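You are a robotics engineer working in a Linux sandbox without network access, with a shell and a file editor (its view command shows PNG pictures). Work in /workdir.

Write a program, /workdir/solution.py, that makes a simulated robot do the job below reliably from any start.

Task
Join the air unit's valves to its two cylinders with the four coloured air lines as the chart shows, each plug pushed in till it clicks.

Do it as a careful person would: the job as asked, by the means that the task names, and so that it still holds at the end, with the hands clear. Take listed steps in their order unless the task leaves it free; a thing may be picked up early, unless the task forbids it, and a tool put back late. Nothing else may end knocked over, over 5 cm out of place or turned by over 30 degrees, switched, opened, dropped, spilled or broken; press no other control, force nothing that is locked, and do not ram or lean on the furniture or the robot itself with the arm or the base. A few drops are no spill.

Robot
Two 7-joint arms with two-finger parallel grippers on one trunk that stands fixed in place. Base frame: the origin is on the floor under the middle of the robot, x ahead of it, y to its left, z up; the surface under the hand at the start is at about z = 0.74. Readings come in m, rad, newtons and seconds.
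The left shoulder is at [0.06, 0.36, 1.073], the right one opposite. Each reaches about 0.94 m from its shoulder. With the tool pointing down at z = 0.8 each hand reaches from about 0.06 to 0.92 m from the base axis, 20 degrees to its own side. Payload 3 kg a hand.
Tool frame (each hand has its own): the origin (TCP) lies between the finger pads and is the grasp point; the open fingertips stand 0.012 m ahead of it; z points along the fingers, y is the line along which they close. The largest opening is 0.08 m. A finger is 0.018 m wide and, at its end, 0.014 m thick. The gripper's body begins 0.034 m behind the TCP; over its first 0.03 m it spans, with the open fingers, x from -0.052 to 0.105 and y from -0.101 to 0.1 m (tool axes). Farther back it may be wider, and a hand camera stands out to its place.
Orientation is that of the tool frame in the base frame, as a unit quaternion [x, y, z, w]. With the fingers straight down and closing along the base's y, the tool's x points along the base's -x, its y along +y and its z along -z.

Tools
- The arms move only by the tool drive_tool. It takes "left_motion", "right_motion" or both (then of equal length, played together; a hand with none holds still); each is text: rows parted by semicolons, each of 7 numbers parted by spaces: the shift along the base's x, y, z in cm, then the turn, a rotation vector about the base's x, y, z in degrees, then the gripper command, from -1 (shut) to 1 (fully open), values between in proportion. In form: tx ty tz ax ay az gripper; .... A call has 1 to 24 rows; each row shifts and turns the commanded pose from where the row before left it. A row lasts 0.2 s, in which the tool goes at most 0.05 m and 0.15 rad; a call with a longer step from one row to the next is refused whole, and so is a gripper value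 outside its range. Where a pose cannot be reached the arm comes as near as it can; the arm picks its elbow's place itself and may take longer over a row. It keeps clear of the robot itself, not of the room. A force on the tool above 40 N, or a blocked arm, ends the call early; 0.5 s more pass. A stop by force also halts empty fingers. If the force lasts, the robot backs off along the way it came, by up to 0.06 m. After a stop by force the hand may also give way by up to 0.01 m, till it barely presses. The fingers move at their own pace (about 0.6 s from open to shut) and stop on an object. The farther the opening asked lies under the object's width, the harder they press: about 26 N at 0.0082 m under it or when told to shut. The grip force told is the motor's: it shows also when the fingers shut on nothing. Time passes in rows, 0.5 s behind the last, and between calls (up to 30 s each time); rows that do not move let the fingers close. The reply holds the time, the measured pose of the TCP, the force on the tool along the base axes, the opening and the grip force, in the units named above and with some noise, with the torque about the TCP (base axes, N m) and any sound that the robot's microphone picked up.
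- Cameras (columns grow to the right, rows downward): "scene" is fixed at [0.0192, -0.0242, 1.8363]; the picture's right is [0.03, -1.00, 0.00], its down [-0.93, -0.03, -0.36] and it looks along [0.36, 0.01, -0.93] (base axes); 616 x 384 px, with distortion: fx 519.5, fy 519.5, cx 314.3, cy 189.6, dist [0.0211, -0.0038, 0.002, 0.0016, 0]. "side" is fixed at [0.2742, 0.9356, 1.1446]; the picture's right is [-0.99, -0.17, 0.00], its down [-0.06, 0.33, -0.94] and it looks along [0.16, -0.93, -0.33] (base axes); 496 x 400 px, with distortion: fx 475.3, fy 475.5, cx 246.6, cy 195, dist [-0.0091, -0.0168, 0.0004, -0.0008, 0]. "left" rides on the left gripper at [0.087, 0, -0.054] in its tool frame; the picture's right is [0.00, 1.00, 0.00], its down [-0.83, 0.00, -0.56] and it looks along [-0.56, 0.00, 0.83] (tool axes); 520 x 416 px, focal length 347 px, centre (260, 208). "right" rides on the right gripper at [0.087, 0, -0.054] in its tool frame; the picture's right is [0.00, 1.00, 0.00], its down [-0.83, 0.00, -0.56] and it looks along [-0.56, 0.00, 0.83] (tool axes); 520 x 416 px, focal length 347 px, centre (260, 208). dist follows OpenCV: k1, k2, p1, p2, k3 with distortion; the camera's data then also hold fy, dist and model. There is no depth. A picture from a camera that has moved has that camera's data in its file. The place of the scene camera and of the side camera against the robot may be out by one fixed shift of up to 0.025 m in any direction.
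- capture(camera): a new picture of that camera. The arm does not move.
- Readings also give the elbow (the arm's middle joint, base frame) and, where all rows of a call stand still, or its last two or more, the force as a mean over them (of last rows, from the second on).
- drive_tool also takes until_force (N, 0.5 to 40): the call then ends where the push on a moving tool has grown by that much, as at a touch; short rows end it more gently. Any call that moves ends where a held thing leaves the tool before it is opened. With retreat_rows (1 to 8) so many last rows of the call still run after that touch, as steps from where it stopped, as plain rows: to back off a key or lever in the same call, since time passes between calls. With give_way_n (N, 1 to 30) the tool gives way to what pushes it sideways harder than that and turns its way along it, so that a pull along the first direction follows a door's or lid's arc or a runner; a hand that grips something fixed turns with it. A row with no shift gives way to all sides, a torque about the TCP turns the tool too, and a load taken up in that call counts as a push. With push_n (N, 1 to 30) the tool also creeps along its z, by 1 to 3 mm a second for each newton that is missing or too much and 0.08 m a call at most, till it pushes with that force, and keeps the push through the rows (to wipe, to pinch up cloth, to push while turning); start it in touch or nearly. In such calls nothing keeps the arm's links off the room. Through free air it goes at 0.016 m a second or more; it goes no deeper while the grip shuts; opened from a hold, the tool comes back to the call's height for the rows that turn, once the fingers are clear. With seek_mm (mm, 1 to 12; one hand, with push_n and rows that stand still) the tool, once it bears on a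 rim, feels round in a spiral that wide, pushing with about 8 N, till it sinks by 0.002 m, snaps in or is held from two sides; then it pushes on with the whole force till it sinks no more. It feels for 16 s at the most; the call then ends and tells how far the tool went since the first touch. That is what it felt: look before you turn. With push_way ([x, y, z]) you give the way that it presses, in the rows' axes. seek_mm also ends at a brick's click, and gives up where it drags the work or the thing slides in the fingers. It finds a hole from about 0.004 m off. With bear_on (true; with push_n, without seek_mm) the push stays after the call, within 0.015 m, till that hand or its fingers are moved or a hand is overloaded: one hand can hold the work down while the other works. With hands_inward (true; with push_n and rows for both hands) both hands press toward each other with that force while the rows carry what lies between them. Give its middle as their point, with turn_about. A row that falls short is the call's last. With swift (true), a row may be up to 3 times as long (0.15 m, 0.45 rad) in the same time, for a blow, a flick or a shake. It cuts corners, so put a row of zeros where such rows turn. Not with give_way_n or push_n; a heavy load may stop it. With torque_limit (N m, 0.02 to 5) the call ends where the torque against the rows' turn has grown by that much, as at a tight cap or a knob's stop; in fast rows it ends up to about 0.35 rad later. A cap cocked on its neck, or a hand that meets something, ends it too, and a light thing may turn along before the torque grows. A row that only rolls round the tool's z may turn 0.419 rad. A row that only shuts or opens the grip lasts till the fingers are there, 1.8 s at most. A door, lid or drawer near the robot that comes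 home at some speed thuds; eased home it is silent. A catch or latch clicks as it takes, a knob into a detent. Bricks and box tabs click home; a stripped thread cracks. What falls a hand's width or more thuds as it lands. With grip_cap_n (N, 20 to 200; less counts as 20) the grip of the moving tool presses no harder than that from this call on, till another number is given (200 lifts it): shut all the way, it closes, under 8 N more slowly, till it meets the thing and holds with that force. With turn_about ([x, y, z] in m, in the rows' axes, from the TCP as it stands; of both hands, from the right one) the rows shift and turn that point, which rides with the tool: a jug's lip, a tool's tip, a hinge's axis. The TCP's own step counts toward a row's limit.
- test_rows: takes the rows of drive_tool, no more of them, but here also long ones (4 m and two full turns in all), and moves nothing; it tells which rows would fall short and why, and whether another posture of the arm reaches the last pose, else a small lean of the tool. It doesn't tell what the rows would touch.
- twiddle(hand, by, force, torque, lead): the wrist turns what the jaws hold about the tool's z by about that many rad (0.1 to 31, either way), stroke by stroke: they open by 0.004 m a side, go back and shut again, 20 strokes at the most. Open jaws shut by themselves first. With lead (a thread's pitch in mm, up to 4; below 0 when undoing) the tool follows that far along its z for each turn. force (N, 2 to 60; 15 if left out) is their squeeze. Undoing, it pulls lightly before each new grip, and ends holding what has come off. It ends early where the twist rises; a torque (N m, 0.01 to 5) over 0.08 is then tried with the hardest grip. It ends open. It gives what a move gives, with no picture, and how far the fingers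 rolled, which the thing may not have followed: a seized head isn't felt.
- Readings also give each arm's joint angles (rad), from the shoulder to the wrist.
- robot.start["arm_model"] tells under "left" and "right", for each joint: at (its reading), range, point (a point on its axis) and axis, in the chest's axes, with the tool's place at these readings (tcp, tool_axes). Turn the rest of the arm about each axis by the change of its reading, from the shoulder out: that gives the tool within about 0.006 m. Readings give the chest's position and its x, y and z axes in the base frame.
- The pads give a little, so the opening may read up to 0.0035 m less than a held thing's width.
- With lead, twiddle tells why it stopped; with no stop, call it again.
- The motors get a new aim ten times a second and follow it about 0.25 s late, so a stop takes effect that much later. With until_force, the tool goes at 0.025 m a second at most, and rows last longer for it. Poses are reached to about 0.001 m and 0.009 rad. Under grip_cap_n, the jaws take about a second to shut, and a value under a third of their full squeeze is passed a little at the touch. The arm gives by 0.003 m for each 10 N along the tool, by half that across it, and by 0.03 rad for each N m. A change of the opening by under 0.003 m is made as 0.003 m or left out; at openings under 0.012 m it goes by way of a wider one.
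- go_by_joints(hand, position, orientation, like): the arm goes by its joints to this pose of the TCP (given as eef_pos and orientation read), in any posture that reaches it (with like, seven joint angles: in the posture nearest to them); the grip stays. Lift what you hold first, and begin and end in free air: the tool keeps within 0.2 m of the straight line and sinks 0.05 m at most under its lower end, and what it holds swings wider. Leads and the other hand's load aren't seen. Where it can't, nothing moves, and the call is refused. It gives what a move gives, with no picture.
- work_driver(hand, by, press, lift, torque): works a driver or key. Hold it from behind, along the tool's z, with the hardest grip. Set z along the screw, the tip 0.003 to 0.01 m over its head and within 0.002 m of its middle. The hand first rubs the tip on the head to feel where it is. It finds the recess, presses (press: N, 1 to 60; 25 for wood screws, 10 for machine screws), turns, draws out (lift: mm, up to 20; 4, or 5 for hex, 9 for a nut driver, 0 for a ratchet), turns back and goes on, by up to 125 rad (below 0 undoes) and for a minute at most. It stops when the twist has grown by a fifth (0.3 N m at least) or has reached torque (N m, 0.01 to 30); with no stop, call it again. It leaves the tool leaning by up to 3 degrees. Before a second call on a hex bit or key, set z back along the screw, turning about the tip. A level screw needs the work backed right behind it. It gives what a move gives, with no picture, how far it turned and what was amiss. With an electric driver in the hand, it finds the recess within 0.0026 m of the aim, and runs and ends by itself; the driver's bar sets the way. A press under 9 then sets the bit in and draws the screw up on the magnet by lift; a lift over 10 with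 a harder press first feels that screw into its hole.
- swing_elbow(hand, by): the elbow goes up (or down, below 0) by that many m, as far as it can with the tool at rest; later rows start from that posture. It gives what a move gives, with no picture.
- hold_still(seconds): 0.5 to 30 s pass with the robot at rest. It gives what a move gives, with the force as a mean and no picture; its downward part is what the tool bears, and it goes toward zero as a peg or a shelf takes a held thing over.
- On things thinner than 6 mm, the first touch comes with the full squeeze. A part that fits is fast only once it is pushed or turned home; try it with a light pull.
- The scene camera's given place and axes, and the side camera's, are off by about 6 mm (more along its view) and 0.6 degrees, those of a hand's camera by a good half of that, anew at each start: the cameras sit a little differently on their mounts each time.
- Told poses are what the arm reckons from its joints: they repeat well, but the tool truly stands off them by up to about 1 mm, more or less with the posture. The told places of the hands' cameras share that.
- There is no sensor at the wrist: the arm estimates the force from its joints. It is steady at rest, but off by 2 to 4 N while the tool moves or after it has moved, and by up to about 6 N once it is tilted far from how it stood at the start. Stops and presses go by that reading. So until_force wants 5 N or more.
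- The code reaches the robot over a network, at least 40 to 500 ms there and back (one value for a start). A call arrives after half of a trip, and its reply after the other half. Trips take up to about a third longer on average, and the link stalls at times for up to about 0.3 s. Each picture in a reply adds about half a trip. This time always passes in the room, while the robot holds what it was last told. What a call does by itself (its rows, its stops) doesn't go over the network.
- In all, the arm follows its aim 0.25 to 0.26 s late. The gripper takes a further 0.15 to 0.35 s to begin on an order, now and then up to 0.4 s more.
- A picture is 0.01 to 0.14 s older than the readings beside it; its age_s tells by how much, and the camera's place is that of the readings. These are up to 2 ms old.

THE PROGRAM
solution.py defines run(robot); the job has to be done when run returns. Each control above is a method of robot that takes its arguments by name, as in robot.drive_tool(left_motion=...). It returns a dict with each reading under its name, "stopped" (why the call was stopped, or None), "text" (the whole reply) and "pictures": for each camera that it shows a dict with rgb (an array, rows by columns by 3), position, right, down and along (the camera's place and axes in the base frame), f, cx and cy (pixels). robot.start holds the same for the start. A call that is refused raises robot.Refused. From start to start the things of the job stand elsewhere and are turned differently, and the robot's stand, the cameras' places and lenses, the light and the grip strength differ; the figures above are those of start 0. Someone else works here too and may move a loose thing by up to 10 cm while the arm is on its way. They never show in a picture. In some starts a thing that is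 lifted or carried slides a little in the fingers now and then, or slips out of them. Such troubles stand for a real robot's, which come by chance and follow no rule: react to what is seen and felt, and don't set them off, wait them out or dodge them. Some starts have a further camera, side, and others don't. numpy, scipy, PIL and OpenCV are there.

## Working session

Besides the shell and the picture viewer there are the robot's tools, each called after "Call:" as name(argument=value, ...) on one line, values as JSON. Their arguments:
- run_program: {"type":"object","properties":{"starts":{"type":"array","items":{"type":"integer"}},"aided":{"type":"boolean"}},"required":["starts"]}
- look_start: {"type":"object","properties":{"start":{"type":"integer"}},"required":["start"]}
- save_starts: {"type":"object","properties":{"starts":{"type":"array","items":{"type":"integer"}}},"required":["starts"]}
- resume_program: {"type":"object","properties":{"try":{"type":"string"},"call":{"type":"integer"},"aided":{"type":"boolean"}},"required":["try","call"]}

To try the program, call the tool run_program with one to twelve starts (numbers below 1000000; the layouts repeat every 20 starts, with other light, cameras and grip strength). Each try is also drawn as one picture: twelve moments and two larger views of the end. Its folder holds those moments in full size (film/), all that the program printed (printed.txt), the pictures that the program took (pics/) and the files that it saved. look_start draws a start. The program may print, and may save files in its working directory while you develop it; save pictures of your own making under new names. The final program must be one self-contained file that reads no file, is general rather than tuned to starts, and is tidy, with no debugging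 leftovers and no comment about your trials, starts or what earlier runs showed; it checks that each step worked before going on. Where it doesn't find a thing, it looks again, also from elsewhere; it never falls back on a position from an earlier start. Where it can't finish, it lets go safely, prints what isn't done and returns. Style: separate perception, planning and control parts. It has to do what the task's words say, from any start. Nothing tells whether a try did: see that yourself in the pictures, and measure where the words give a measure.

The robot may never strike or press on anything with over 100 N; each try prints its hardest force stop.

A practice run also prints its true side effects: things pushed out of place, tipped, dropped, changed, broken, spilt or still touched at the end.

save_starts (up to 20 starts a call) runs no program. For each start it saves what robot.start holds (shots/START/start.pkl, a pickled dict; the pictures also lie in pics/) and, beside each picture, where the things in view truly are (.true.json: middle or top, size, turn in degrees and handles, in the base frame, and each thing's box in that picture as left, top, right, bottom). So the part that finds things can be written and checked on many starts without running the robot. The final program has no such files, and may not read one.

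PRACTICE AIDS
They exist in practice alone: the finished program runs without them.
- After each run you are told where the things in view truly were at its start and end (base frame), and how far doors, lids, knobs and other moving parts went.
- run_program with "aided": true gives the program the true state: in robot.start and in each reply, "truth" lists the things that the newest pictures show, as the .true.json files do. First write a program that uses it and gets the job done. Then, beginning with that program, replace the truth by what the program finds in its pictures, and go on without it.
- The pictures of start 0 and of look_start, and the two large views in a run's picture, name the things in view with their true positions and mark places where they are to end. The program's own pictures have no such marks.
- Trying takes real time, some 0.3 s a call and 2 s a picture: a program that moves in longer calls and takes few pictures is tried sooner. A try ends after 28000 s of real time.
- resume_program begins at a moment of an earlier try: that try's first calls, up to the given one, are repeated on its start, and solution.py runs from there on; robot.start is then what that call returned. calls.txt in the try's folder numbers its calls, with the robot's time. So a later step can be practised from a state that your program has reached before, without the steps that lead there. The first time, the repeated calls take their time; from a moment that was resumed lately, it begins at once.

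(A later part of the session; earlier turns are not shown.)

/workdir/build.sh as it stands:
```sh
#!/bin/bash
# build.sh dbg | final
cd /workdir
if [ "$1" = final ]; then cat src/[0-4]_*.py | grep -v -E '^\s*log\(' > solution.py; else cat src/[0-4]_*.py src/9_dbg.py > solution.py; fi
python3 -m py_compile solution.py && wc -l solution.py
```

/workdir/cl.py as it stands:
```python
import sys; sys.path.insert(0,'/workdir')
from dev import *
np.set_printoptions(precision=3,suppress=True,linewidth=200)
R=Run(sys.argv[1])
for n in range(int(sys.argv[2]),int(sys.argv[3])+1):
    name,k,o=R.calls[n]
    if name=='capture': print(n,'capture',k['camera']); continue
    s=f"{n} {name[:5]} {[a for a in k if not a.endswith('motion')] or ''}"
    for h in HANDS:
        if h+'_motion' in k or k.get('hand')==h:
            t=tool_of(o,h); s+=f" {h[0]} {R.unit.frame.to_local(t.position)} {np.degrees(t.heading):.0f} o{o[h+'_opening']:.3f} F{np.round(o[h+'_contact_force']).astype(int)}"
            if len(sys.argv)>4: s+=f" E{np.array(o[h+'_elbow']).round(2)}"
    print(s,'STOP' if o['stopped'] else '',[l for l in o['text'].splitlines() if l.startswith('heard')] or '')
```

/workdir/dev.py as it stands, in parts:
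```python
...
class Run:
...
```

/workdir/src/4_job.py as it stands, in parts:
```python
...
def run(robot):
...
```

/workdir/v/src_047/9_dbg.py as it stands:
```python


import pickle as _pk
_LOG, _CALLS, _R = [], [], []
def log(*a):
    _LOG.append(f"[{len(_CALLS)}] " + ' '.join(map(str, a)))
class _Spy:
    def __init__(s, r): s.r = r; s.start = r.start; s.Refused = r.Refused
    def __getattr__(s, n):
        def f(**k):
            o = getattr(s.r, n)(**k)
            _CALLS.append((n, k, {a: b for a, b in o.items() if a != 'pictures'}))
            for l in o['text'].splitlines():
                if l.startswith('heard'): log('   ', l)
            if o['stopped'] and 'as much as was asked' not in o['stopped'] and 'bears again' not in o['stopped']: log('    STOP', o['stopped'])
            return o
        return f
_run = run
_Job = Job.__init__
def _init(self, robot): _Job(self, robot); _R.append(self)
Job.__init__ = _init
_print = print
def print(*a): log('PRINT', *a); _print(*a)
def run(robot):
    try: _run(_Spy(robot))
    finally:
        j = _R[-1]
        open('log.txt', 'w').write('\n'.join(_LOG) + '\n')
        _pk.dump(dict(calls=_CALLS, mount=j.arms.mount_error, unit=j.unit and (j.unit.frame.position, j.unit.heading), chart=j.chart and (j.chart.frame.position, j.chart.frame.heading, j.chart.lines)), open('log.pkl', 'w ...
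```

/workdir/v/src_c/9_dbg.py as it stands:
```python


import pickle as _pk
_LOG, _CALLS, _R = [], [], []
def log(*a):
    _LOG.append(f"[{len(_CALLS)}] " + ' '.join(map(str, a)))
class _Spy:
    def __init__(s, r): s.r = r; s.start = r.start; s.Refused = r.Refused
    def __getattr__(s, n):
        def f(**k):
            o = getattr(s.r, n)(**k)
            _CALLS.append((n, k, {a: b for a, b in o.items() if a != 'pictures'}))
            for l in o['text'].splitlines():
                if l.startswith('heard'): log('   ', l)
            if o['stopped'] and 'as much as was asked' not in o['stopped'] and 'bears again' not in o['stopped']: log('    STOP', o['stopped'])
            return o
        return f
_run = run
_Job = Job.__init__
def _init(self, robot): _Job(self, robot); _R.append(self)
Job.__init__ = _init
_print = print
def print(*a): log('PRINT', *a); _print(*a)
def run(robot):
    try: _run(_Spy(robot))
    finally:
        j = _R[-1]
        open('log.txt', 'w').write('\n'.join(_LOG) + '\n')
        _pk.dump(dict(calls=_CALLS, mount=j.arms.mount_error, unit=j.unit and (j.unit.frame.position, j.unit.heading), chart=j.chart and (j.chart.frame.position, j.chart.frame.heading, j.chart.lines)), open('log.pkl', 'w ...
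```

```bash
cd /workdir && python3 cl.py 051_start432 30 85; ./build.sh final; awk 'length>120' solution.py | head; grep -n "log(" solution.py | head; python3 -m pyflakes solution.py 2>&1 | head; md5sum solution.py
```

```text
30 drive  r [-0.141 -0.28   0.39 ] 0 o0.080 F[0 1 0]  
31 capture left
32 capture right
33 swing ['hand', 'by'] r [-0.14  -0.281  0.39 ] 0 o0.080 F[-1  1  1]  
34 drive  r [-0.121 -0.519  0.369] 1 o0.080 F[-1  0 -1]  
35 drive  l [-0.239 -0.129  0.103] -114 o0.020 F[1 0 0]  
36 capture left
37 drive  l [-0.185 -0.154  0.103] -114 o0.020 F[1 2 0] r [-0.119 -0.52   0.37 ] 0 o0.080 F[0 1 1]  
38 capture left
39 drive  l [-0.186 -0.152  0.073] -114 o0.020 F[0 1 0]  
40 drive  l [-0.186 -0.153  0.039] -114 o0.020 F[0 2 1]  
41 drive ['until_force'] l [-0.186 -0.152  0.016] -114 o0.020 F[0 1 1]  
42 drive ['until_force'] l [-0.186 -0.153  0.013] -114 o0.020 F[0 2 0]  
43 drive  l [-0.186 -0.153  0.013] -114 o0.003 F[0 2 0]  
44 drive ['until_force'] l [-0.16  -0.09   0.022] -110 o0.003 F[1 1 0]  
45 drive  l [-0.16  -0.09   0.022] -110 o0.024 F[1 1 0]  
46 drive ['until_force'] l [-0.161 -0.09   0.09 ] -110 o0.024 F[1 1 0]  
47 drive  l [-0.161 -0.09   0.09 ] -110 o0.080 F[0 1 0]  
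48 drive ['until_force'] l [-0.161 -0.09   0.207] -110 o0.080 F[0 1 1]  
49 drive ['until_force'] l [-0.161 -0.09   0.325] -110 o0.080 F[1 0 1]  
50 drive ['until_force'] l [-0.16  -0.09   0.369] -110 o0.080 F[1 1 0]  
51 drive  l [-0.141  0.28   0.39 ] 0 o0.080 F[0 1 1]  
52 drive  r [-0.14  -0.281  0.39 ] 0 o0.080 F[0 0 0]  
53 capture left
54 capture right
55 swing ['hand', 'by'] l [-0.141  0.279  0.39 ] 0 o0.080 F[0 1 0]  
56 swing ['hand', 'by'] r [-0.141 -0.28   0.39 ] 0 o0.080 F[0 1 0]  
57 drive  l [-0.12  0.52  0.37] 0 o0.080 F[1 0 0] r [-0.148  0.007  0.104] 98 o0.040 F[1 0 1]  
58 capture right
59 drive  r [-0.145  0.007  0.04 ] 97 o0.026 F[ 0 -1  2]  
60 drive ['until_force'] r [-0.144  0.007  0.019] 97 o0.026 F[-1  3  1]  
61 drive ['until_force'] r [-0.145  0.007  0.016] 96 o0.026 F[0 1 2]  
62 drive  r [-0.145  0.007  0.015] 96 o0.013 F[0 1 1]  
63 drive  r [-0.056 -0.019  0.075] 1 o0.013 F[-1  1  0]  
64 capture right
65 drive  r [-0.044 -0.019  0.051] -0 o0.013 F[-1  0  1]  
66 drive ['until_force'] r [-0.032 -0.019  0.051] 0 o0.013 F[1 1 0] STOP 
67 drive ['push_n', 'push_way', 'seek_mm'] r [-0.019 -0.018  0.049] -0 o0.013 F[ 0  1 -2] STOP ['heard: snap']
68 drive  r [-0.019 -0.018  0.049] -0 o0.024 F[0 1 0]  
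69 drive ['until_force'] r [-0.019 -0.018  0.09 ] -0 o0.024 F[-1  0  0]  
70 drive  r [-0.019 -0.018  0.09 ] -0 o0.080 F[-1  1  0]  
71 drive ['until_force'] r [-0.019 -0.018  0.21 ] -0 o0.080 F[ 1  2 -1]  
72 drive ['until_force'] r [-0.019 -0.018  0.33 ] -0 o0.080 F[-2  0  0]  
73 drive ['until_force'] r [-0.019 -0.019  0.371] -0 o0.080 F[ 0  0 -1]  
74 drive  r [-0.01  -0.019  0.149] 0 o0.080 F[-1  2  1]  
75 capture right
76 drive  r [-0.009 -0.15   0.19 ] 0 o0.080 F[1 1 0]  
77 drive  l [-0.01  0.15  0.19] 0 o0.080 F[1 2 0]  
78 capture left
79 capture right
80 drive  r [-0.12 -0.52  0.37] 0 o0.080 F[0 1 0]  
81 drive  l [-0.12   0.521  0.37 ] 0 o0.080 F[0 1 0]  
1641 solution.py
python3.13: No module named pyflakes
507ec0f6e8994ef9131a66c6b30f21db  solution.pyTraceback (most recent call last):
  File "/workdir/cl.py", line 6, in <module>
    name,k,o=R.calls[n]
             ~~~~~~~^^^
IndexError: list index out of range
```

Call:
run_program(starts=[700,701,702,703,704,705,706,707,708,709,712,732])

```text
start 700: the program ran to its end; ended at 516 s after 223 calls; force stops 0; side effects: none; picture: runs/052_start700/film.png
truly, at the start (base frame, m): blue air line middle [0.473, -0.372, 0.743]; blue tube plug middle [0.556, -0.321, 0.747], turned -71.0 degrees; blue tube plug middle [0.57, -0.362, 0.747], turned -71.0 degrees; red air line middle [0.525, 0.463, 0.743]; red tube plug middle [0.617, 0.428, 0.747], turned -124.0 degrees; red tube plug middle [0.592, 0.392, 0.747], turned -124.0 degrees; yellow air line middle [0.363, 0.3, 0.743]; yellow tube plug middle [0.453, 0.338, 0.747], turned -80.0 degrees; yellow tube plug middle [0.461, 0.295, 0.747], turned -80.0 degrees; green air line middle [0.295, -0.468, 0.743]; green tube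 plug middle [0.381, -0.423, 0.747], turned -75.0 degrees; green tube plug middle [0.392, -0.465, 0.747], turned -75.0 degrees; air line chart middle [0.668, -0.044, 0.875], turned -100.0 degrees
truly, at the end (base frame, m): blue air line middle [0.341, 0.082, 0.761]; blue tube plug middle [0.431, 0.118, 0.782], turned -91.0 degrees; blue tube plug middle [0.431, 0.047, 0.782], turned -90.0 degrees; red air line middle [0.348, 0.097, 0.766]; red tube plug middle [0.432, 0.186, 0.782], turned -90.0 degrees; red tube plug middle [0.431, 0.009, 0.782], turned -90.0 degrees; yellow air line middle [0.347, -0.116, 0.766]; yellow tube plug middle [0.431, -0.029, 0.782], turned -90.0 degrees; yellow tube plug middle [0.431, -0.206, 0.782], turned -90.0 degrees; green air line middle [0.34, -0.101, 0.761]; green tube plug middle [0.431, -0.067, 0.782], turned -90.0 degrees; green tube plug middle [0.431, -0.138, 0.782], turned -90.0 degrees
All four lines are joined as the chart shows.

start 701: the program ran to its end; ended at 589 s after 244 calls; force stops 0; side effects: none; picture: runs/052_start701/film.png
truly, at the start (base frame, m): blue air line middle [0.526, -0.3, 0.743]; blue tube plug middle [0.624, -0.323, 0.747], turned -125.0 degrees; blue tube plug middle [0.599, -0.359, 0.747], turned -125.0 degrees; red air line middle [0.564, 0.349, 0.743]; red tube plug middle [0.658, 0.375, 0.747], turned -88.0 degrees; red tube plug middle [0.66, 0.331, 0.747], turned -88.0 degrees; yellow air line middle [0.38, 0.331, 0.743]; yellow tube plug middle [0.477, 0.34, 0.747], turned -98.0 degrees; yellow tube plug middle [0.471, 0.296, 0.747], turned -98.0 degrees; green air line middle [0.322, -0.455, 0.743]; green tube plug middle [0.403, -0.401,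 0.747], turned -69.0 degrees; green tube plug middle [0.419, -0.442, 0.747], turned -69.0 degrees; air line chart middle [0.768, 0.031, 0.875], turned -102.0 degrees; levelling foot middle [0.908, -0.421, 0.775], turned -87.0 degrees
truly, at the end (base frame, m): blue air line middle [0.392, 0.069, 0.761]; blue tube plug middle [0.482, 0.118, 0.782], turned -90.0 degrees; blue tube plug middle [0.481, 0.047, 0.782], turned -90.0 degrees; red air line middle [0.397, 0.097, 0.766]; red tube plug middle [0.482, 0.186, 0.782], turned -90.0 degrees; red tube plug middle [0.481, 0.009, 0.782], turned -90.0 degrees; yellow air line middle [0.398, -0.115, 0.765]; yellow tube plug middle [0.481, -0.029, 0.782], turned -89.0 degrees; yellow tube plug middle [0.481, -0.206, 0.782], turned -90.0 degrees; green air line middle [0.39, -0.105, 0.76]; green tube plug middle [0.481, -0.067, 0.782], turned -90.0 degrees; green tube plug middle [0.481, -0.138, 0.782], turned -90.0 degrees
Setback: the yellow plug has slid between the fingers
All four lines are joined as the chart shows.

start 702: the program ran to its end; ended at 486 s after 223 calls; force stops 0; side effects: none; picture: runs/052_start702/film.png
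truly, at the start (base frame, m): blue air line middle [0.273, -0.245, 0.743]; blue tube plug middle [0.364, -0.28, 0.747], turned -124.0 degrees; blue tube plug middle [0.34, -0.316, 0.747], turned -124.0 degrees; red air line middle [0.471, 0.348, 0.743]; red tube plug middle [0.569, 0.346, 0.747], turned -104.0 degrees; red tube plug middle [0.558, 0.303, 0.747], turned -104.0 degrees; yellow air line middle [0.375, 0.26, 0.743]; yellow tube plug middle [0.469, 0.234, 0.747], turned -118.0 degrees; yellow tube plug middle [0.449, 0.195, 0.747], turned -118.0 degrees; green air line middle [0.294, -0.447, 0.743]; green tube plug middle [0.384, -0.484, 0.747], turned -126.0 degrees; green tube plug middle [0.358, -0.52, 0.747], turned -126.0 degrees; air line chart middle [0.741, -0.07, 0.875], turned -81.0 degrees; tied tube coil middle [0.85, 0.31, 0.751], turned -160.0 degrees
truly, at the end (base frame, m): blue air line middle [0.34, -0.019, 0.761]; blue tube plug middle [0.431, 0.018, 0.782], turned -90.0 degrees; blue tube plug middle [0.431, -0.053, 0.782], turned -90.0 degrees; red air line middle [0.347, -0.003, 0.765]; red tube plug middle [0.431, 0.086, 0.782], turned -90.0 degrees; red tube plug middle [0.431, -0.091, 0.782], turned -90.0 degrees; yellow air line middle [0.347, -0.217, 0.766]; yellow tube plug middle [0.431, -0.129, 0.782], turned -90.0 degrees; yellow tube plug middle [0.431, -0.306, 0.782], turned -90.0 degrees; green air line middle [0.34, -0.2, 0.761]; green tube plug middle [0.431, -0.167, 0.782], turned -90.0 degrees; green tube plug middle [0.431, -0.238, 0.782], turned -90.0 degrees
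All four lines are joined as the chart shows.

start 703: the program ran to its end; ended at 476 s after 220 calls; force stops 0; side effects: none; picture: runs/052_start703/film.png
truly, at the start (base frame, m): blue air line middle [0.601, -0.263, 0.743]; blue tube plug middle [0.692, -0.228, 0.747], turned -82.0 degrees; blue tube plug middle [0.699, -0.271, 0.747], turned -82.0 degrees; red air line middle [0.598, 0.38, 0.743]; red tube plug middle [0.677, 0.439, 0.747], turned -66.0 degrees; red tube plug middle [0.694, 0.399, 0.747], turned -66.0 degrees; yellow air line middle [0.377, 0.24, 0.743]; yellow tube plug middle [0.467, 0.277, 0.747], turned -81.0 degrees; yellow tube plug middle [0.474, 0.234, 0.747], turned -81.0 degrees; green air line middle [0.443, -0.371, 0.743]; green tube plug middle [0.533, -0.335, 0.747], turned -81.0 degrees; green tube plug middle [0.54, -0.378, 0.747], turned -81.0 degrees; air line chart middle [0.846, 0.068, 0.875], turned -106.0 degrees
truly, at the end (base frame, m): blue air line middle [0.441, 0.13, 0.761]; blue tube plug middle [0.532, 0.168, 0.782], turned -90.0 degrees; blue tube plug middle [0.531, 0.097, 0.782], turned -90.0 degrees; red air line middle [0.448, 0.147, 0.766]; red tube plug middle [0.532, 0.236, 0.782], turned -90.0 degrees; red tube plug middle [0.531, 0.059, 0.782], turned -90.0 degrees; yellow air line middle [0.447, -0.067, 0.766]; yellow tube plug middle [0.531, 0.021, 0.782], turned -90.0 degrees; yellow tube plug middle [0.531, -0.156, 0.782], turned -90.0 degrees; green air line middle [0.44, -0.052, 0.761]; green tube plug middle [0.531, -0.017, 0.782], turned -90.0 degrees; green tube plug middle [0.531, -0.088, 0.782], turned -90.0 degrees
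All four lines are joined as the chart shows.

start 704: the program ran to its end; ended at 469 s after 219 calls; force stops 0; side effects: none; picture: runs/052_start704/film.png
truly, at the start (base frame, m): blue air line middle [0.578, -0.239, 0.743]; blue tube plug middle [0.679, -0.234, 0.747], turned -112.0 degrees; blue tube plug middle [0.663, -0.275, 0.747], turned -112.0 degrees; red air line middle [0.609, 0.319, 0.743]; red tube plug middle [0.689, 0.361, 0.747], turned -62.0 degrees; red tube plug middle [0.71, 0.322, 0.747], turned -62.0 degrees; yellow air line middle [0.409, 0.393, 0.743]; yellow tube plug middle [0.502, 0.361, 0.747], turned -122.0 degrees; yellow tube plug middle [0.478, 0.324, 0.747], turned -122.0 degrees; green air line middle [0.439, -0.384, 0.743]; green tube plug middle [0.527, -0.34, 0.747], turned -77.0 degrees; green tube plug middle [0.537, -0.383, 0.747], turned -77.0 degrees; air line chart middle [0.869, 0.025, 0.875], turned -96.0 degrees
truly, at the end (base frame, m): blue air line middle [0.443, 0.116, 0.761]; blue tube plug middle [0.532, 0.168, 0.782], turned -90.0 degrees; blue tube plug middle [0.532, 0.097, 0.782], turned -90.0 degrees; red air line middle [0.448, 0.153, 0.765]; red tube plug middle [0.532, 0.236, 0.782], turned -91.0 degrees; red tube plug middle [0.531, 0.059, 0.782], turned -90.0 degrees; yellow air line middle [0.447, -0.066, 0.766]; yellow tube plug middle [0.532, 0.021, 0.782], turned -90.0 degrees; yellow tube plug middle [0.531, -0.156, 0.782], turned -90.0 degrees; green air line middle [0.44, -0.051, 0.761]; green tube plug middle [0.531, -0.017, 0.782], turned -90.0 degrees; green tube plug middle [0.531, -0.088, 0.782], turned -90.0 degrees
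All four lines are joined as the chart shows.

start 705: the program ran to its end; ended at 607 s after 247 calls; force stops 0; side effects: none; picture: runs/052_start705/film.png
truly, at the start (base frame, m): blue air line middle [0.509, -0.15, 0.746]; blue tube plug middle [0.605, -0.125, 0.747], turned -93.0 degrees; blue tube plug middle [0.603, -0.169, 0.747], turned -93.0 degrees; red air line middle [0.414, 0.501, 0.743]; red tube plug middle [0.496, 0.555, 0.747], turned -69.0 degrees; red tube plug middle [0.511, 0.514, 0.747], turned -69.0 degrees; yellow air line middle [0.312, 0.431, 0.743]; yellow tube plug middle [0.409, 0.442, 0.747], turned -96.0 degrees; yellow tube plug middle [0.404, 0.398, 0.747], turned -96.0 degrees; green air line middle [0.501, -0.325, 0.743]; green tube plug middle [0.579, -0.266, 0.747], turned -66.0 degrees; green tube plug middle [0.597, -0.306, 0.747], turned -66.0 degrees; air line chart middle [0.742, 0.122, 0.875], turned -93.0 degrees
truly, at the end (base frame, m): blue air line middle [0.341, 0.175, 0.763]; blue tube plug middle [0.431, 0.218, 0.782], turned -90.0 degrees; blue tube plug middle [0.431, 0.147, 0.782], turned -90.0 degrees; red air line middle [0.349, 0.197, 0.761]; red tube plug middle [0.431, 0.286, 0.782], turned -90.0 degrees; red tube plug middle [0.431, 0.109, 0.782], turned -91.0 degrees; yellow air line middle [0.347, -0.018, 0.766]; yellow tube plug middle [0.432, 0.071, 0.782], turned -90.0 degrees; yellow tube plug middle [0.431, -0.106, 0.782], turned -90.0 degrees; green air line middle [0.34, 0.0, 0.761]; green tube plug middle [0.431, 0.033, 0.782], turned -90.0 degrees; green tube plug middle [0.431, -0.038, 0.782], turned -90.0 degrees
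Setback: the red plug has slid between the fingers
All four lines are joined as the chart shows.

start 706: the program ran to its end; ended at 639 s after 277 calls; force stops 0; side effects: none; picture: runs/052_start706/film.png
truly, at the start (base frame, m): blue air line middle [0.454, -0.204, 0.743]; blue tube plug middle [0.548, -0.229, 0.747], turned -118.0 degrees; blue tube plug middle [0.528, -0.268, 0.747], turned -118.0 degrees; red air line middle [0.515, 0.421, 0.743]; red tube plug middle [0.578, 0.495, 0.747], turned -53.0 degrees; red tube plug middle [0.605, 0.46, 0.747], turned -53.0 degrees; yellow air line middle [0.665, 0.351, 0.743]; yellow tube plug middle [0.763, 0.35, 0.747], turned -103.0 degrees; yellow tube plug middle [0.753, 0.307, 0.747], turned -103.0 degrees; green air line middle [0.622, -0.291, 0.743]; green tube plug middle [0.716, -0.267, 0.747], turned -89.0 degrees; green tube plug middle [0.717, -0.31, 0.747], turned -89.0 degrees
truly, at the end (base frame, m): blue air line middle [0.49, 0.132, 0.761]; blue tube plug middle [0.582, 0.168, 0.782], turned -90.0 degrees; blue tube plug middle [0.582, 0.097, 0.782], turned -90.0 degrees; red air line middle [0.498, 0.147, 0.766]; red tube plug middle [0.582, 0.236, 0.782], turned -91.0 degrees; red tube plug middle [0.581, 0.059, 0.782], turned -90.0 degrees; yellow air line middle [0.498, -0.068, 0.765]; yellow tube plug middle [0.581, 0.021, 0.782], turned -90.0 degrees; yellow tube plug middle [0.581, -0.156, 0.782], turned -90.0 degrees; green air line middle [0.49, -0.054, 0.761]; green tube plug middle [0.581, -0.017, 0.782], turned -90.0 degrees; green tube plug middle [0.581, -0.088, 0.782], turned -90.0 degrees
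Setback: the left hand ended 0.155 m short (stopped in row 8 (left hand): the held thing left the tool; the commanded pose is now the measured one)
Setback: the left hand ended 0.186 m short (stopped in row 7 (left hand): the held thing left the tool; the commanded pose is now the measured one)
All four lines are joined as the chart shows.

start 707: the program ran to its end; ended at 544 s after 217 calls; force stops 0; side effects: none; picture: runs/052_start707/film.png
truly, at the start (base frame, m): blue air line middle [0.485, -0.19, 0.743]; blue tube plug middle [0.58, -0.21, 0.747], turned -115.0 degrees; blue tube plug middle [0.562, -0.25, 0.747], turned -115.0 degrees; red air line middle [0.628, 0.496, 0.743]; red tube plug middle [0.726, 0.498, 0.747], turned -102.0 degrees; red tube plug middle [0.717, 0.455, 0.747], turned -102.0 degrees; yellow air line middle [0.611, 0.367, 0.743]; yellow tube plug middle [0.693, 0.403, 0.747], turned -64.0 degrees; yellow tube plug middle [0.712, 0.364, 0.747], turned -64.0 degrees; green air line middle [0.632, -0.361, 0.743]; green tube plug middle [0.696, -0.288, 0.747], turned -54.0 degrees; green tube plug middle [0.722, -0.324, 0.747], turned -54.0 degrees; air line chart middle [0.828, 0.115, 0.875], turned -89.0 degrees
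truly, at the end (base frame, m): blue air line middle [0.491, 0.181, 0.761]; blue tube plug middle [0.581, 0.218, 0.782], turned -90.0 degrees; blue tube plug middle [0.581, 0.147, 0.782], turned -90.0 degrees; red air line middle [0.497, 0.197, 0.766]; red tube plug middle [0.581, 0.286, 0.782], turned -90.0 degrees; red tube plug middle [0.581, 0.109, 0.782], turned -90.0 degrees; yellow air line middle [0.499, -0.011, 0.766]; yellow tube plug middle [0.581, 0.071, 0.782], turned -90.0 degrees; yellow tube plug middle [0.581, -0.106, 0.782], turned -89.0 degrees; green air line middle [0.49, 0.0, 0.76]; green tube plug middle [0.581, 0.033, 0.782], turned -90.0 degrees; green tube plug middle [0.581, -0.038, 0.781], turned -90.0 degrees
All four lines are joined as the chart shows.

start 708: the program ran to its end; ended at 568 s after 223 calls; force stops 0; side effects: none; picture: runs/052_start708/film.png
truly, at the start (base frame, m): blue air line middle [0.314, -0.205, 0.743]; blue tube plug middle [0.41, -0.222, 0.747], turned -113.0 degrees; blue tube plug middle [0.393, -0.262, 0.747], turned -113.0 degrees; red air line middle [0.498, 0.465, 0.743]; red tube plug middle [0.595, 0.479, 0.747], turned -95.0 degrees; red tube plug middle [0.591, 0.435, 0.747], turned -95.0 degrees; yellow air line middle [0.554, 0.358, 0.743]; yellow tube plug middle [0.652, 0.361, 0.747], turned -101.0 degrees; yellow tube plug middle [0.644, 0.318, 0.747], turned -101.0 degrees; green air line middle [0.406, -0.357, 0.743]; green tube plug middle [0.503, -0.369, 0.747], turned -110.0 degrees; green tube plug middle [0.487, -0.41, 0.747], turned -110.0 degrees; air line chart middle [0.771, -0.075, 0.875], turned -89.0 degrees; levelling foot middle [0.908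, -0.37, 0.775], turned -87.0 degrees; levelling foot middle [0.911, -0.431, 0.775], turned -87.0 degrees; spare mount bin middle [0.94, -0.4, 0.775], turned -88.0 degrees
truly, at the end (base frame, m): blue air line middle [0.391, 0.13, 0.761]; blue tube plug middle [0.481, 0.168, 0.782], turned -90.0 degrees; blue tube plug middle [0.481, 0.097, 0.782], turned -90.0 degrees; red air line middle [0.397, 0.148, 0.765]; red tube plug middle [0.481, 0.236, 0.781], turned -90.0 degrees; red tube plug middle [0.481, 0.059, 0.782], turned -90.0 degrees; yellow air line middle [0.397, -0.066, 0.766]; yellow tube plug middle [0.481, 0.021, 0.782], turned -90.0 degrees; yellow tube plug middle [0.481, -0.156, 0.782], turned -90.0 degrees; green air line middle [0.39, -0.051, 0.761]; green tube plug middle [0.481, -0.017, 0.782], turned -90.0 degrees; green tube plug middle [0.481, -0.088, 0.782], turned -90.0 degrees
All four lines are joined as the chart shows.

start 709: the program ran to its end; ended at 561 s after 240 calls; force stops 0; side effects: none; picture: runs/052_start709/film.png
truly, at the start (base frame, m): blue air line middle [0.507, -0.405, 0.743]; blue tube plug middle [0.593, -0.376, 0.747], turned -71.0 degrees; blue tube plug middle [0.607, -0.417, 0.747], turned -71.0 degrees; red air line middle [0.569, 0.288, 0.743]; red tube plug middle [0.655, 0.326, 0.747], turned -80.0 degrees; red tube plug middle [0.663, 0.283, 0.747], turned -80.0 degrees; yellow air line middle [0.406, 0.297, 0.743]; yellow tube plug middle [0.504, 0.289, 0.747], turned -108.0 degrees; yellow tube plug middle [0.49, 0.248, 0.747], turned -108.0 degrees; green air line middle [0.379, -0.485, 0.743]; green tube plug middle [0.465, -0.44, 0.747], turned -76.0 degrees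; green tube plug middle [0.476, -0.482, 0.747], turned -76.0 degrees; air line chart middle [0.714, -0.095, 0.875], turned -96.0 degrees; tied tube coil middle [0.9, 0.36, 0.751], turned -160.0 degrees
truly, at the end (base frame, m): blue air line middle [0.392, 0.047, 0.761]; blue tube plug middle [0.482, 0.068, 0.782], turned -90.0 degrees; blue tube plug middle [0.481, -0.003, 0.782], turned -90.0 degrees; red air line middle [0.399, 0.047, 0.765]; red tube plug middle [0.482, 0.136, 0.782], turned -90.0 degrees; red tube plug middle [0.481, -0.041, 0.782], turned -90.0 degrees; yellow air line middle [0.397, -0.167, 0.766]; yellow tube plug middle [0.481, -0.079, 0.782], turned -90.0 degrees; yellow tube plug middle [0.481, -0.256, 0.782], turned -90.0 degrees; green air line middle [0.39, -0.151, 0.761]; green tube plug middle [0.481, -0.117, 0.782], turned -90.0 degrees; green tube plug middle [0.481, -0.188, 0.782], turned -90.0 degrees
All four lines are joined as the chart shows.

start 712: the program ran to its end; ended at 509 s after 224 calls; force stops 0; side effects: none; picture: runs/052_start712/film.png
truly, at the start (base frame, m): blue air line middle [0.301, -0.396, 0.743]; blue tube plug middle [0.391, -0.36, 0.747], turned -81.0 degrees; blue tube plug middle [0.398, -0.403, 0.747], turned -81.0 degrees; red air line middle [0.397, 0.307, 0.743]; red tube plug middle [0.473, 0.369, 0.747], turned -64.0 degrees; red tube plug middle [0.492, 0.33, 0.747], turned -64.0 degrees; yellow air line middle [0.507, 0.186, 0.747]; yellow tube plug middle [0.589, 0.231, 0.747], turned -67.0 degrees; yellow tube plug middle [0.607, 0.19, 0.747], turned -67.0 degrees; green air line middle [0.501, -0.528, 0.743]; green tube plug middle [0.564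, -0.454, 0.747], turned -54.0 degrees; green tube plug middle [0.59, -0.489, 0.747], turned -54.0 degrees; air line chart middle [0.728, -0.097, 0.875], turned -84.0 degrees
truly, at the end (base frame, m): blue air line middle [0.341, 0.03, 0.761]; blue tube plug middle [0.432, 0.068, 0.782], turned -90.0 degrees; blue tube plug middle [0.431, -0.003, 0.782], turned -90.0 degrees; red air line middle [0.347, 0.047, 0.766]; red tube plug middle [0.432, 0.136, 0.782], turned -90.0 degrees; red tube plug middle [0.431, -0.041, 0.782], turned -90.0 degrees; yellow air line middle [0.348, -0.163, 0.767]; yellow tube plug middle [0.431, -0.079, 0.782], turned -90.0 degrees; yellow tube plug middle [0.431, -0.256, 0.782], turned -90.0 degrees; green air line middle [0.34, -0.152, 0.761]; green tube plug middle [0.431, -0.117, 0.782], turned -90.0 degrees; green tube plug middle [0.431, -0.188, 0.782], turned -90.0 degrees
All four lines are joined as the chart shows.

start 732: the program ran to its end; ended at 594 s after 243 calls; force stops 0; side effects: none; picture: runs/052_start732/film.png
truly, at the start (base frame, m): blue air line middle [0.301, -0.396, 0.743]; blue tube plug middle [0.392, -0.36, 0.747], turned -81.0 degrees; blue tube plug middle [0.398, -0.403, 0.747], turned -81.0 degrees; red air line middle [0.397, 0.307, 0.743]; red tube plug middle [0.472, 0.369, 0.747], turned -64.0 degrees; red tube plug middle [0.492, 0.33, 0.747], turned -64.0 degrees; yellow air line middle [0.507, 0.187, 0.747]; yellow tube plug middle [0.589, 0.231, 0.747], turned -67.0 degrees; yellow tube plug middle [0.607, 0.19, 0.747], turned -67.0 degrees; green air line middle [0.501, -0.528, 0.743]; green tube plug middle [0.564, -0.454, 0.747], turned -54.0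 degrees; green tube plug middle [0.59, -0.489, 0.747], turned -54.0 degrees; air line chart middle [0.729, -0.096, 0.875], turned -84.0 degrees
truly, at the end (base frame, m): blue air line middle [0.34, 0.031, 0.761]; blue tube plug middle [0.431, 0.068, 0.782], turned -90.0 degrees; blue tube plug middle [0.431, -0.003, 0.782], turned -90.0 degrees; red air line middle [0.347, 0.047, 0.766]; red tube plug middle [0.431, 0.136, 0.782], turned -90.0 degrees; red tube plug middle [0.431, -0.041, 0.782], turned -90.0 degrees; yellow air line middle [0.348, -0.163, 0.767]; yellow tube plug middle [0.431, -0.079, 0.782], turned -90.0 degrees; yellow tube plug middle [0.431, -0.256, 0.782], turned -90.0 degrees; green air line middle [0.34, -0.15, 0.761]; green tube plug middle [0.431, -0.117, 0.782], turned -90.0 degrees; green tube plug middle [0.431, -0.188, 0.782], turned -90.0 degrees
Setback: the right hand ended 0.083 m short (stopped in row 4 (right hand): the held thing left the tool; the commanded pose is now the measured one)
All four lines are joined as the chart shows.
```

```bash
cd /workdir && cp solution.py v/final_d.py && rm -rf v/src_d && cp -r src v/src_d && for s in 706 732; do echo == $s; python3 cl.py 052_start$s 1 400 2>/dev/null | grep -n -B6 -A2 -i "STOP \['\|left the\|thud" | grep -v snap | head -0; grep -n "left the tool" runs/052_start$s/calls.txt | head; done; head -5 runs/052_start706/calls.txt; cat cl.py
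```

```text
== 706
== 732
1 0.1 s capture
2 0.5 s capture
3 3.0 s drive_tool
4 3.2 s capture
5 4.2 s capture
import sys; sys.path.insert(0,'/workdir')
from dev import *
np.set_printoptions(precision=3,suppress=True,linewidth=200)
R=Run(sys.argv[1])
for n in range(int(sys.argv[2]),int(sys.argv[3])+1):
    name,k,o=R.calls[n]
    if name=='capture': print(n,'capture',k['camera']); continue
    s=f"{n} {name[:5]} {[a for a in k if not a.endswith('motion')] or ''}"
    for h in HANDS:
        if h+'_motion' in k or k.get('hand')==h:
            t=tool_of(o,h); s+=f" {h[0]} {R.unit.frame.to_local(t.position)} {np.degrees(t.heading):.0f} o{o[h+'_opening']:.3f} F{np.round(o[h+'_contact_force']).astype(int)}"
            if len(sys.argv)>4: s+=f" E{np.array(o[h+'_elbow']).round(2)}"
    print(s,'STOP' if o['stopped'] else '',[l for l in o['text'].splitlines() if l.startswith('heard')] or '')
```

View /workdir/runs/052_start706/film.png

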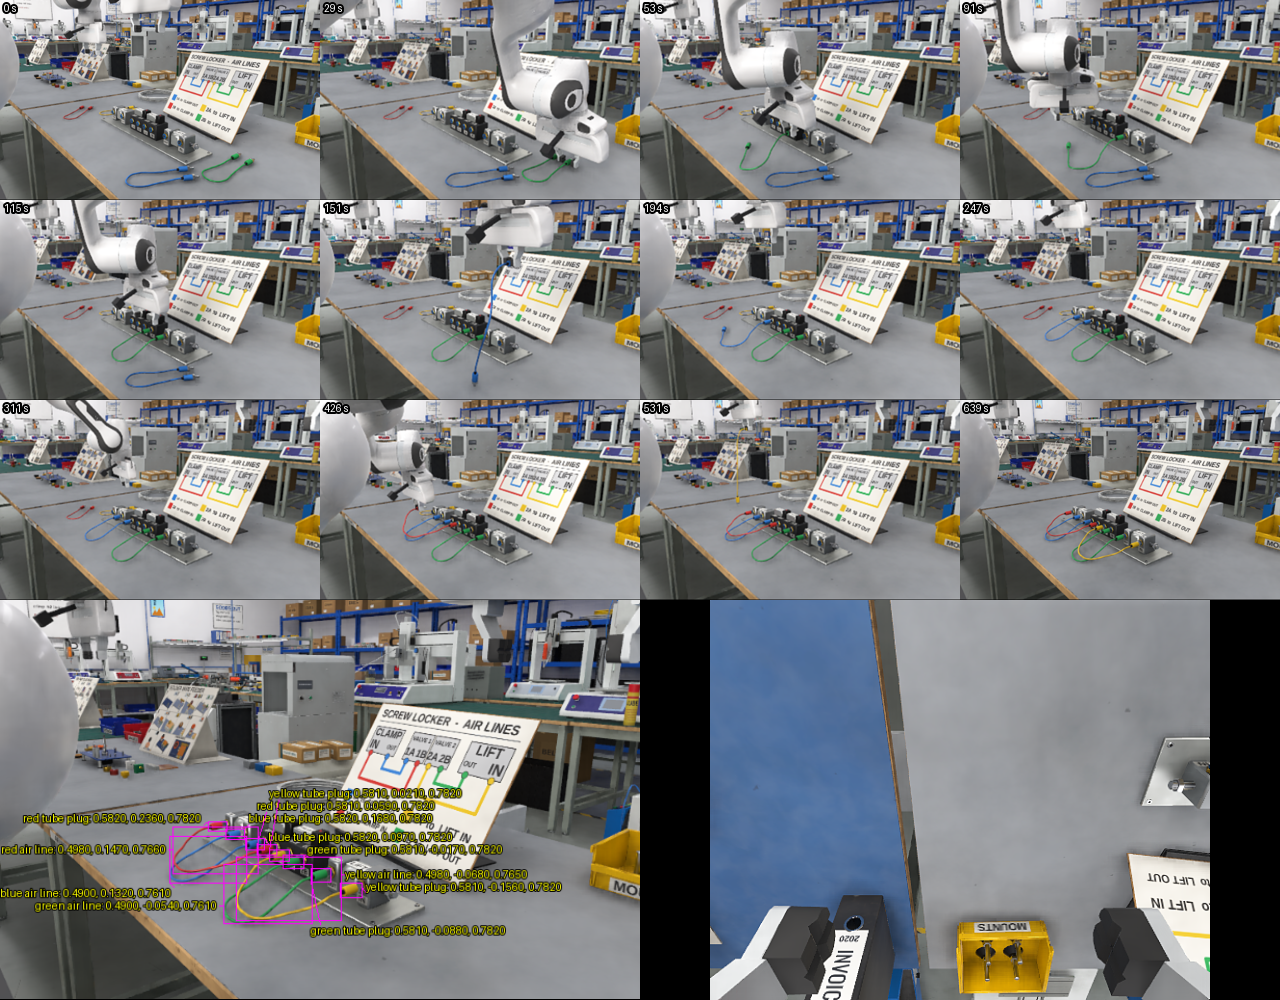

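```bash
cd /workdir && cat > dr.py <<'E'
import sys,subprocess; sys.path.insert(0,'/workdir')
from dev import *
for r in sys.argv[1:]:
    R=Run(r)
    for n in sorted(R.calls) if isinstance(R.calls,dict) else range(1,len(R.calls)):
        name,k,o=R.calls[n]
        if o and o.get('stopped') and 'left the tool' in o['stopped']:
            print('==',r,n); print(subprocess.run(['python3','cl.py',r,str(n-4),str(n+1)],capture_output=True,text=True).stdout)
E
python3 dr.py 052_start706 052_start732; grep -v "^truly" runs/052_start706/printed.txt
```

```text
Setback: the left hand ended 0.155 m short (stopped in row 8 (left hand): the held thing left the tool; the commanded pose is now the measured one)
Setback: the left hand ended 0.186 m short (stopped in row 7 (left hand): the held thing left the tool; the commanded pose is now the measured one)
All four lines are joined as the chart shows.Traceback (most recent call last):
  File "/workdir/dr.py", line 4, in <module>
    R=Run(r)
  File "/workdir/dev.py", line 16, in __init__
    s.L=pickle.load(open(s.d+'/log.pkl','rb')); s.calls=[None]+s.L['calls']; s.log=open(s.d+'/log.txt').read().splitlines()
                    ~~~~^^^^^^^^^^^^^^^^^^^^^
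FileNotFoundError: [Errno 2] No such file or directory: '/workdir/runs/052_start706/log.pkl'
```

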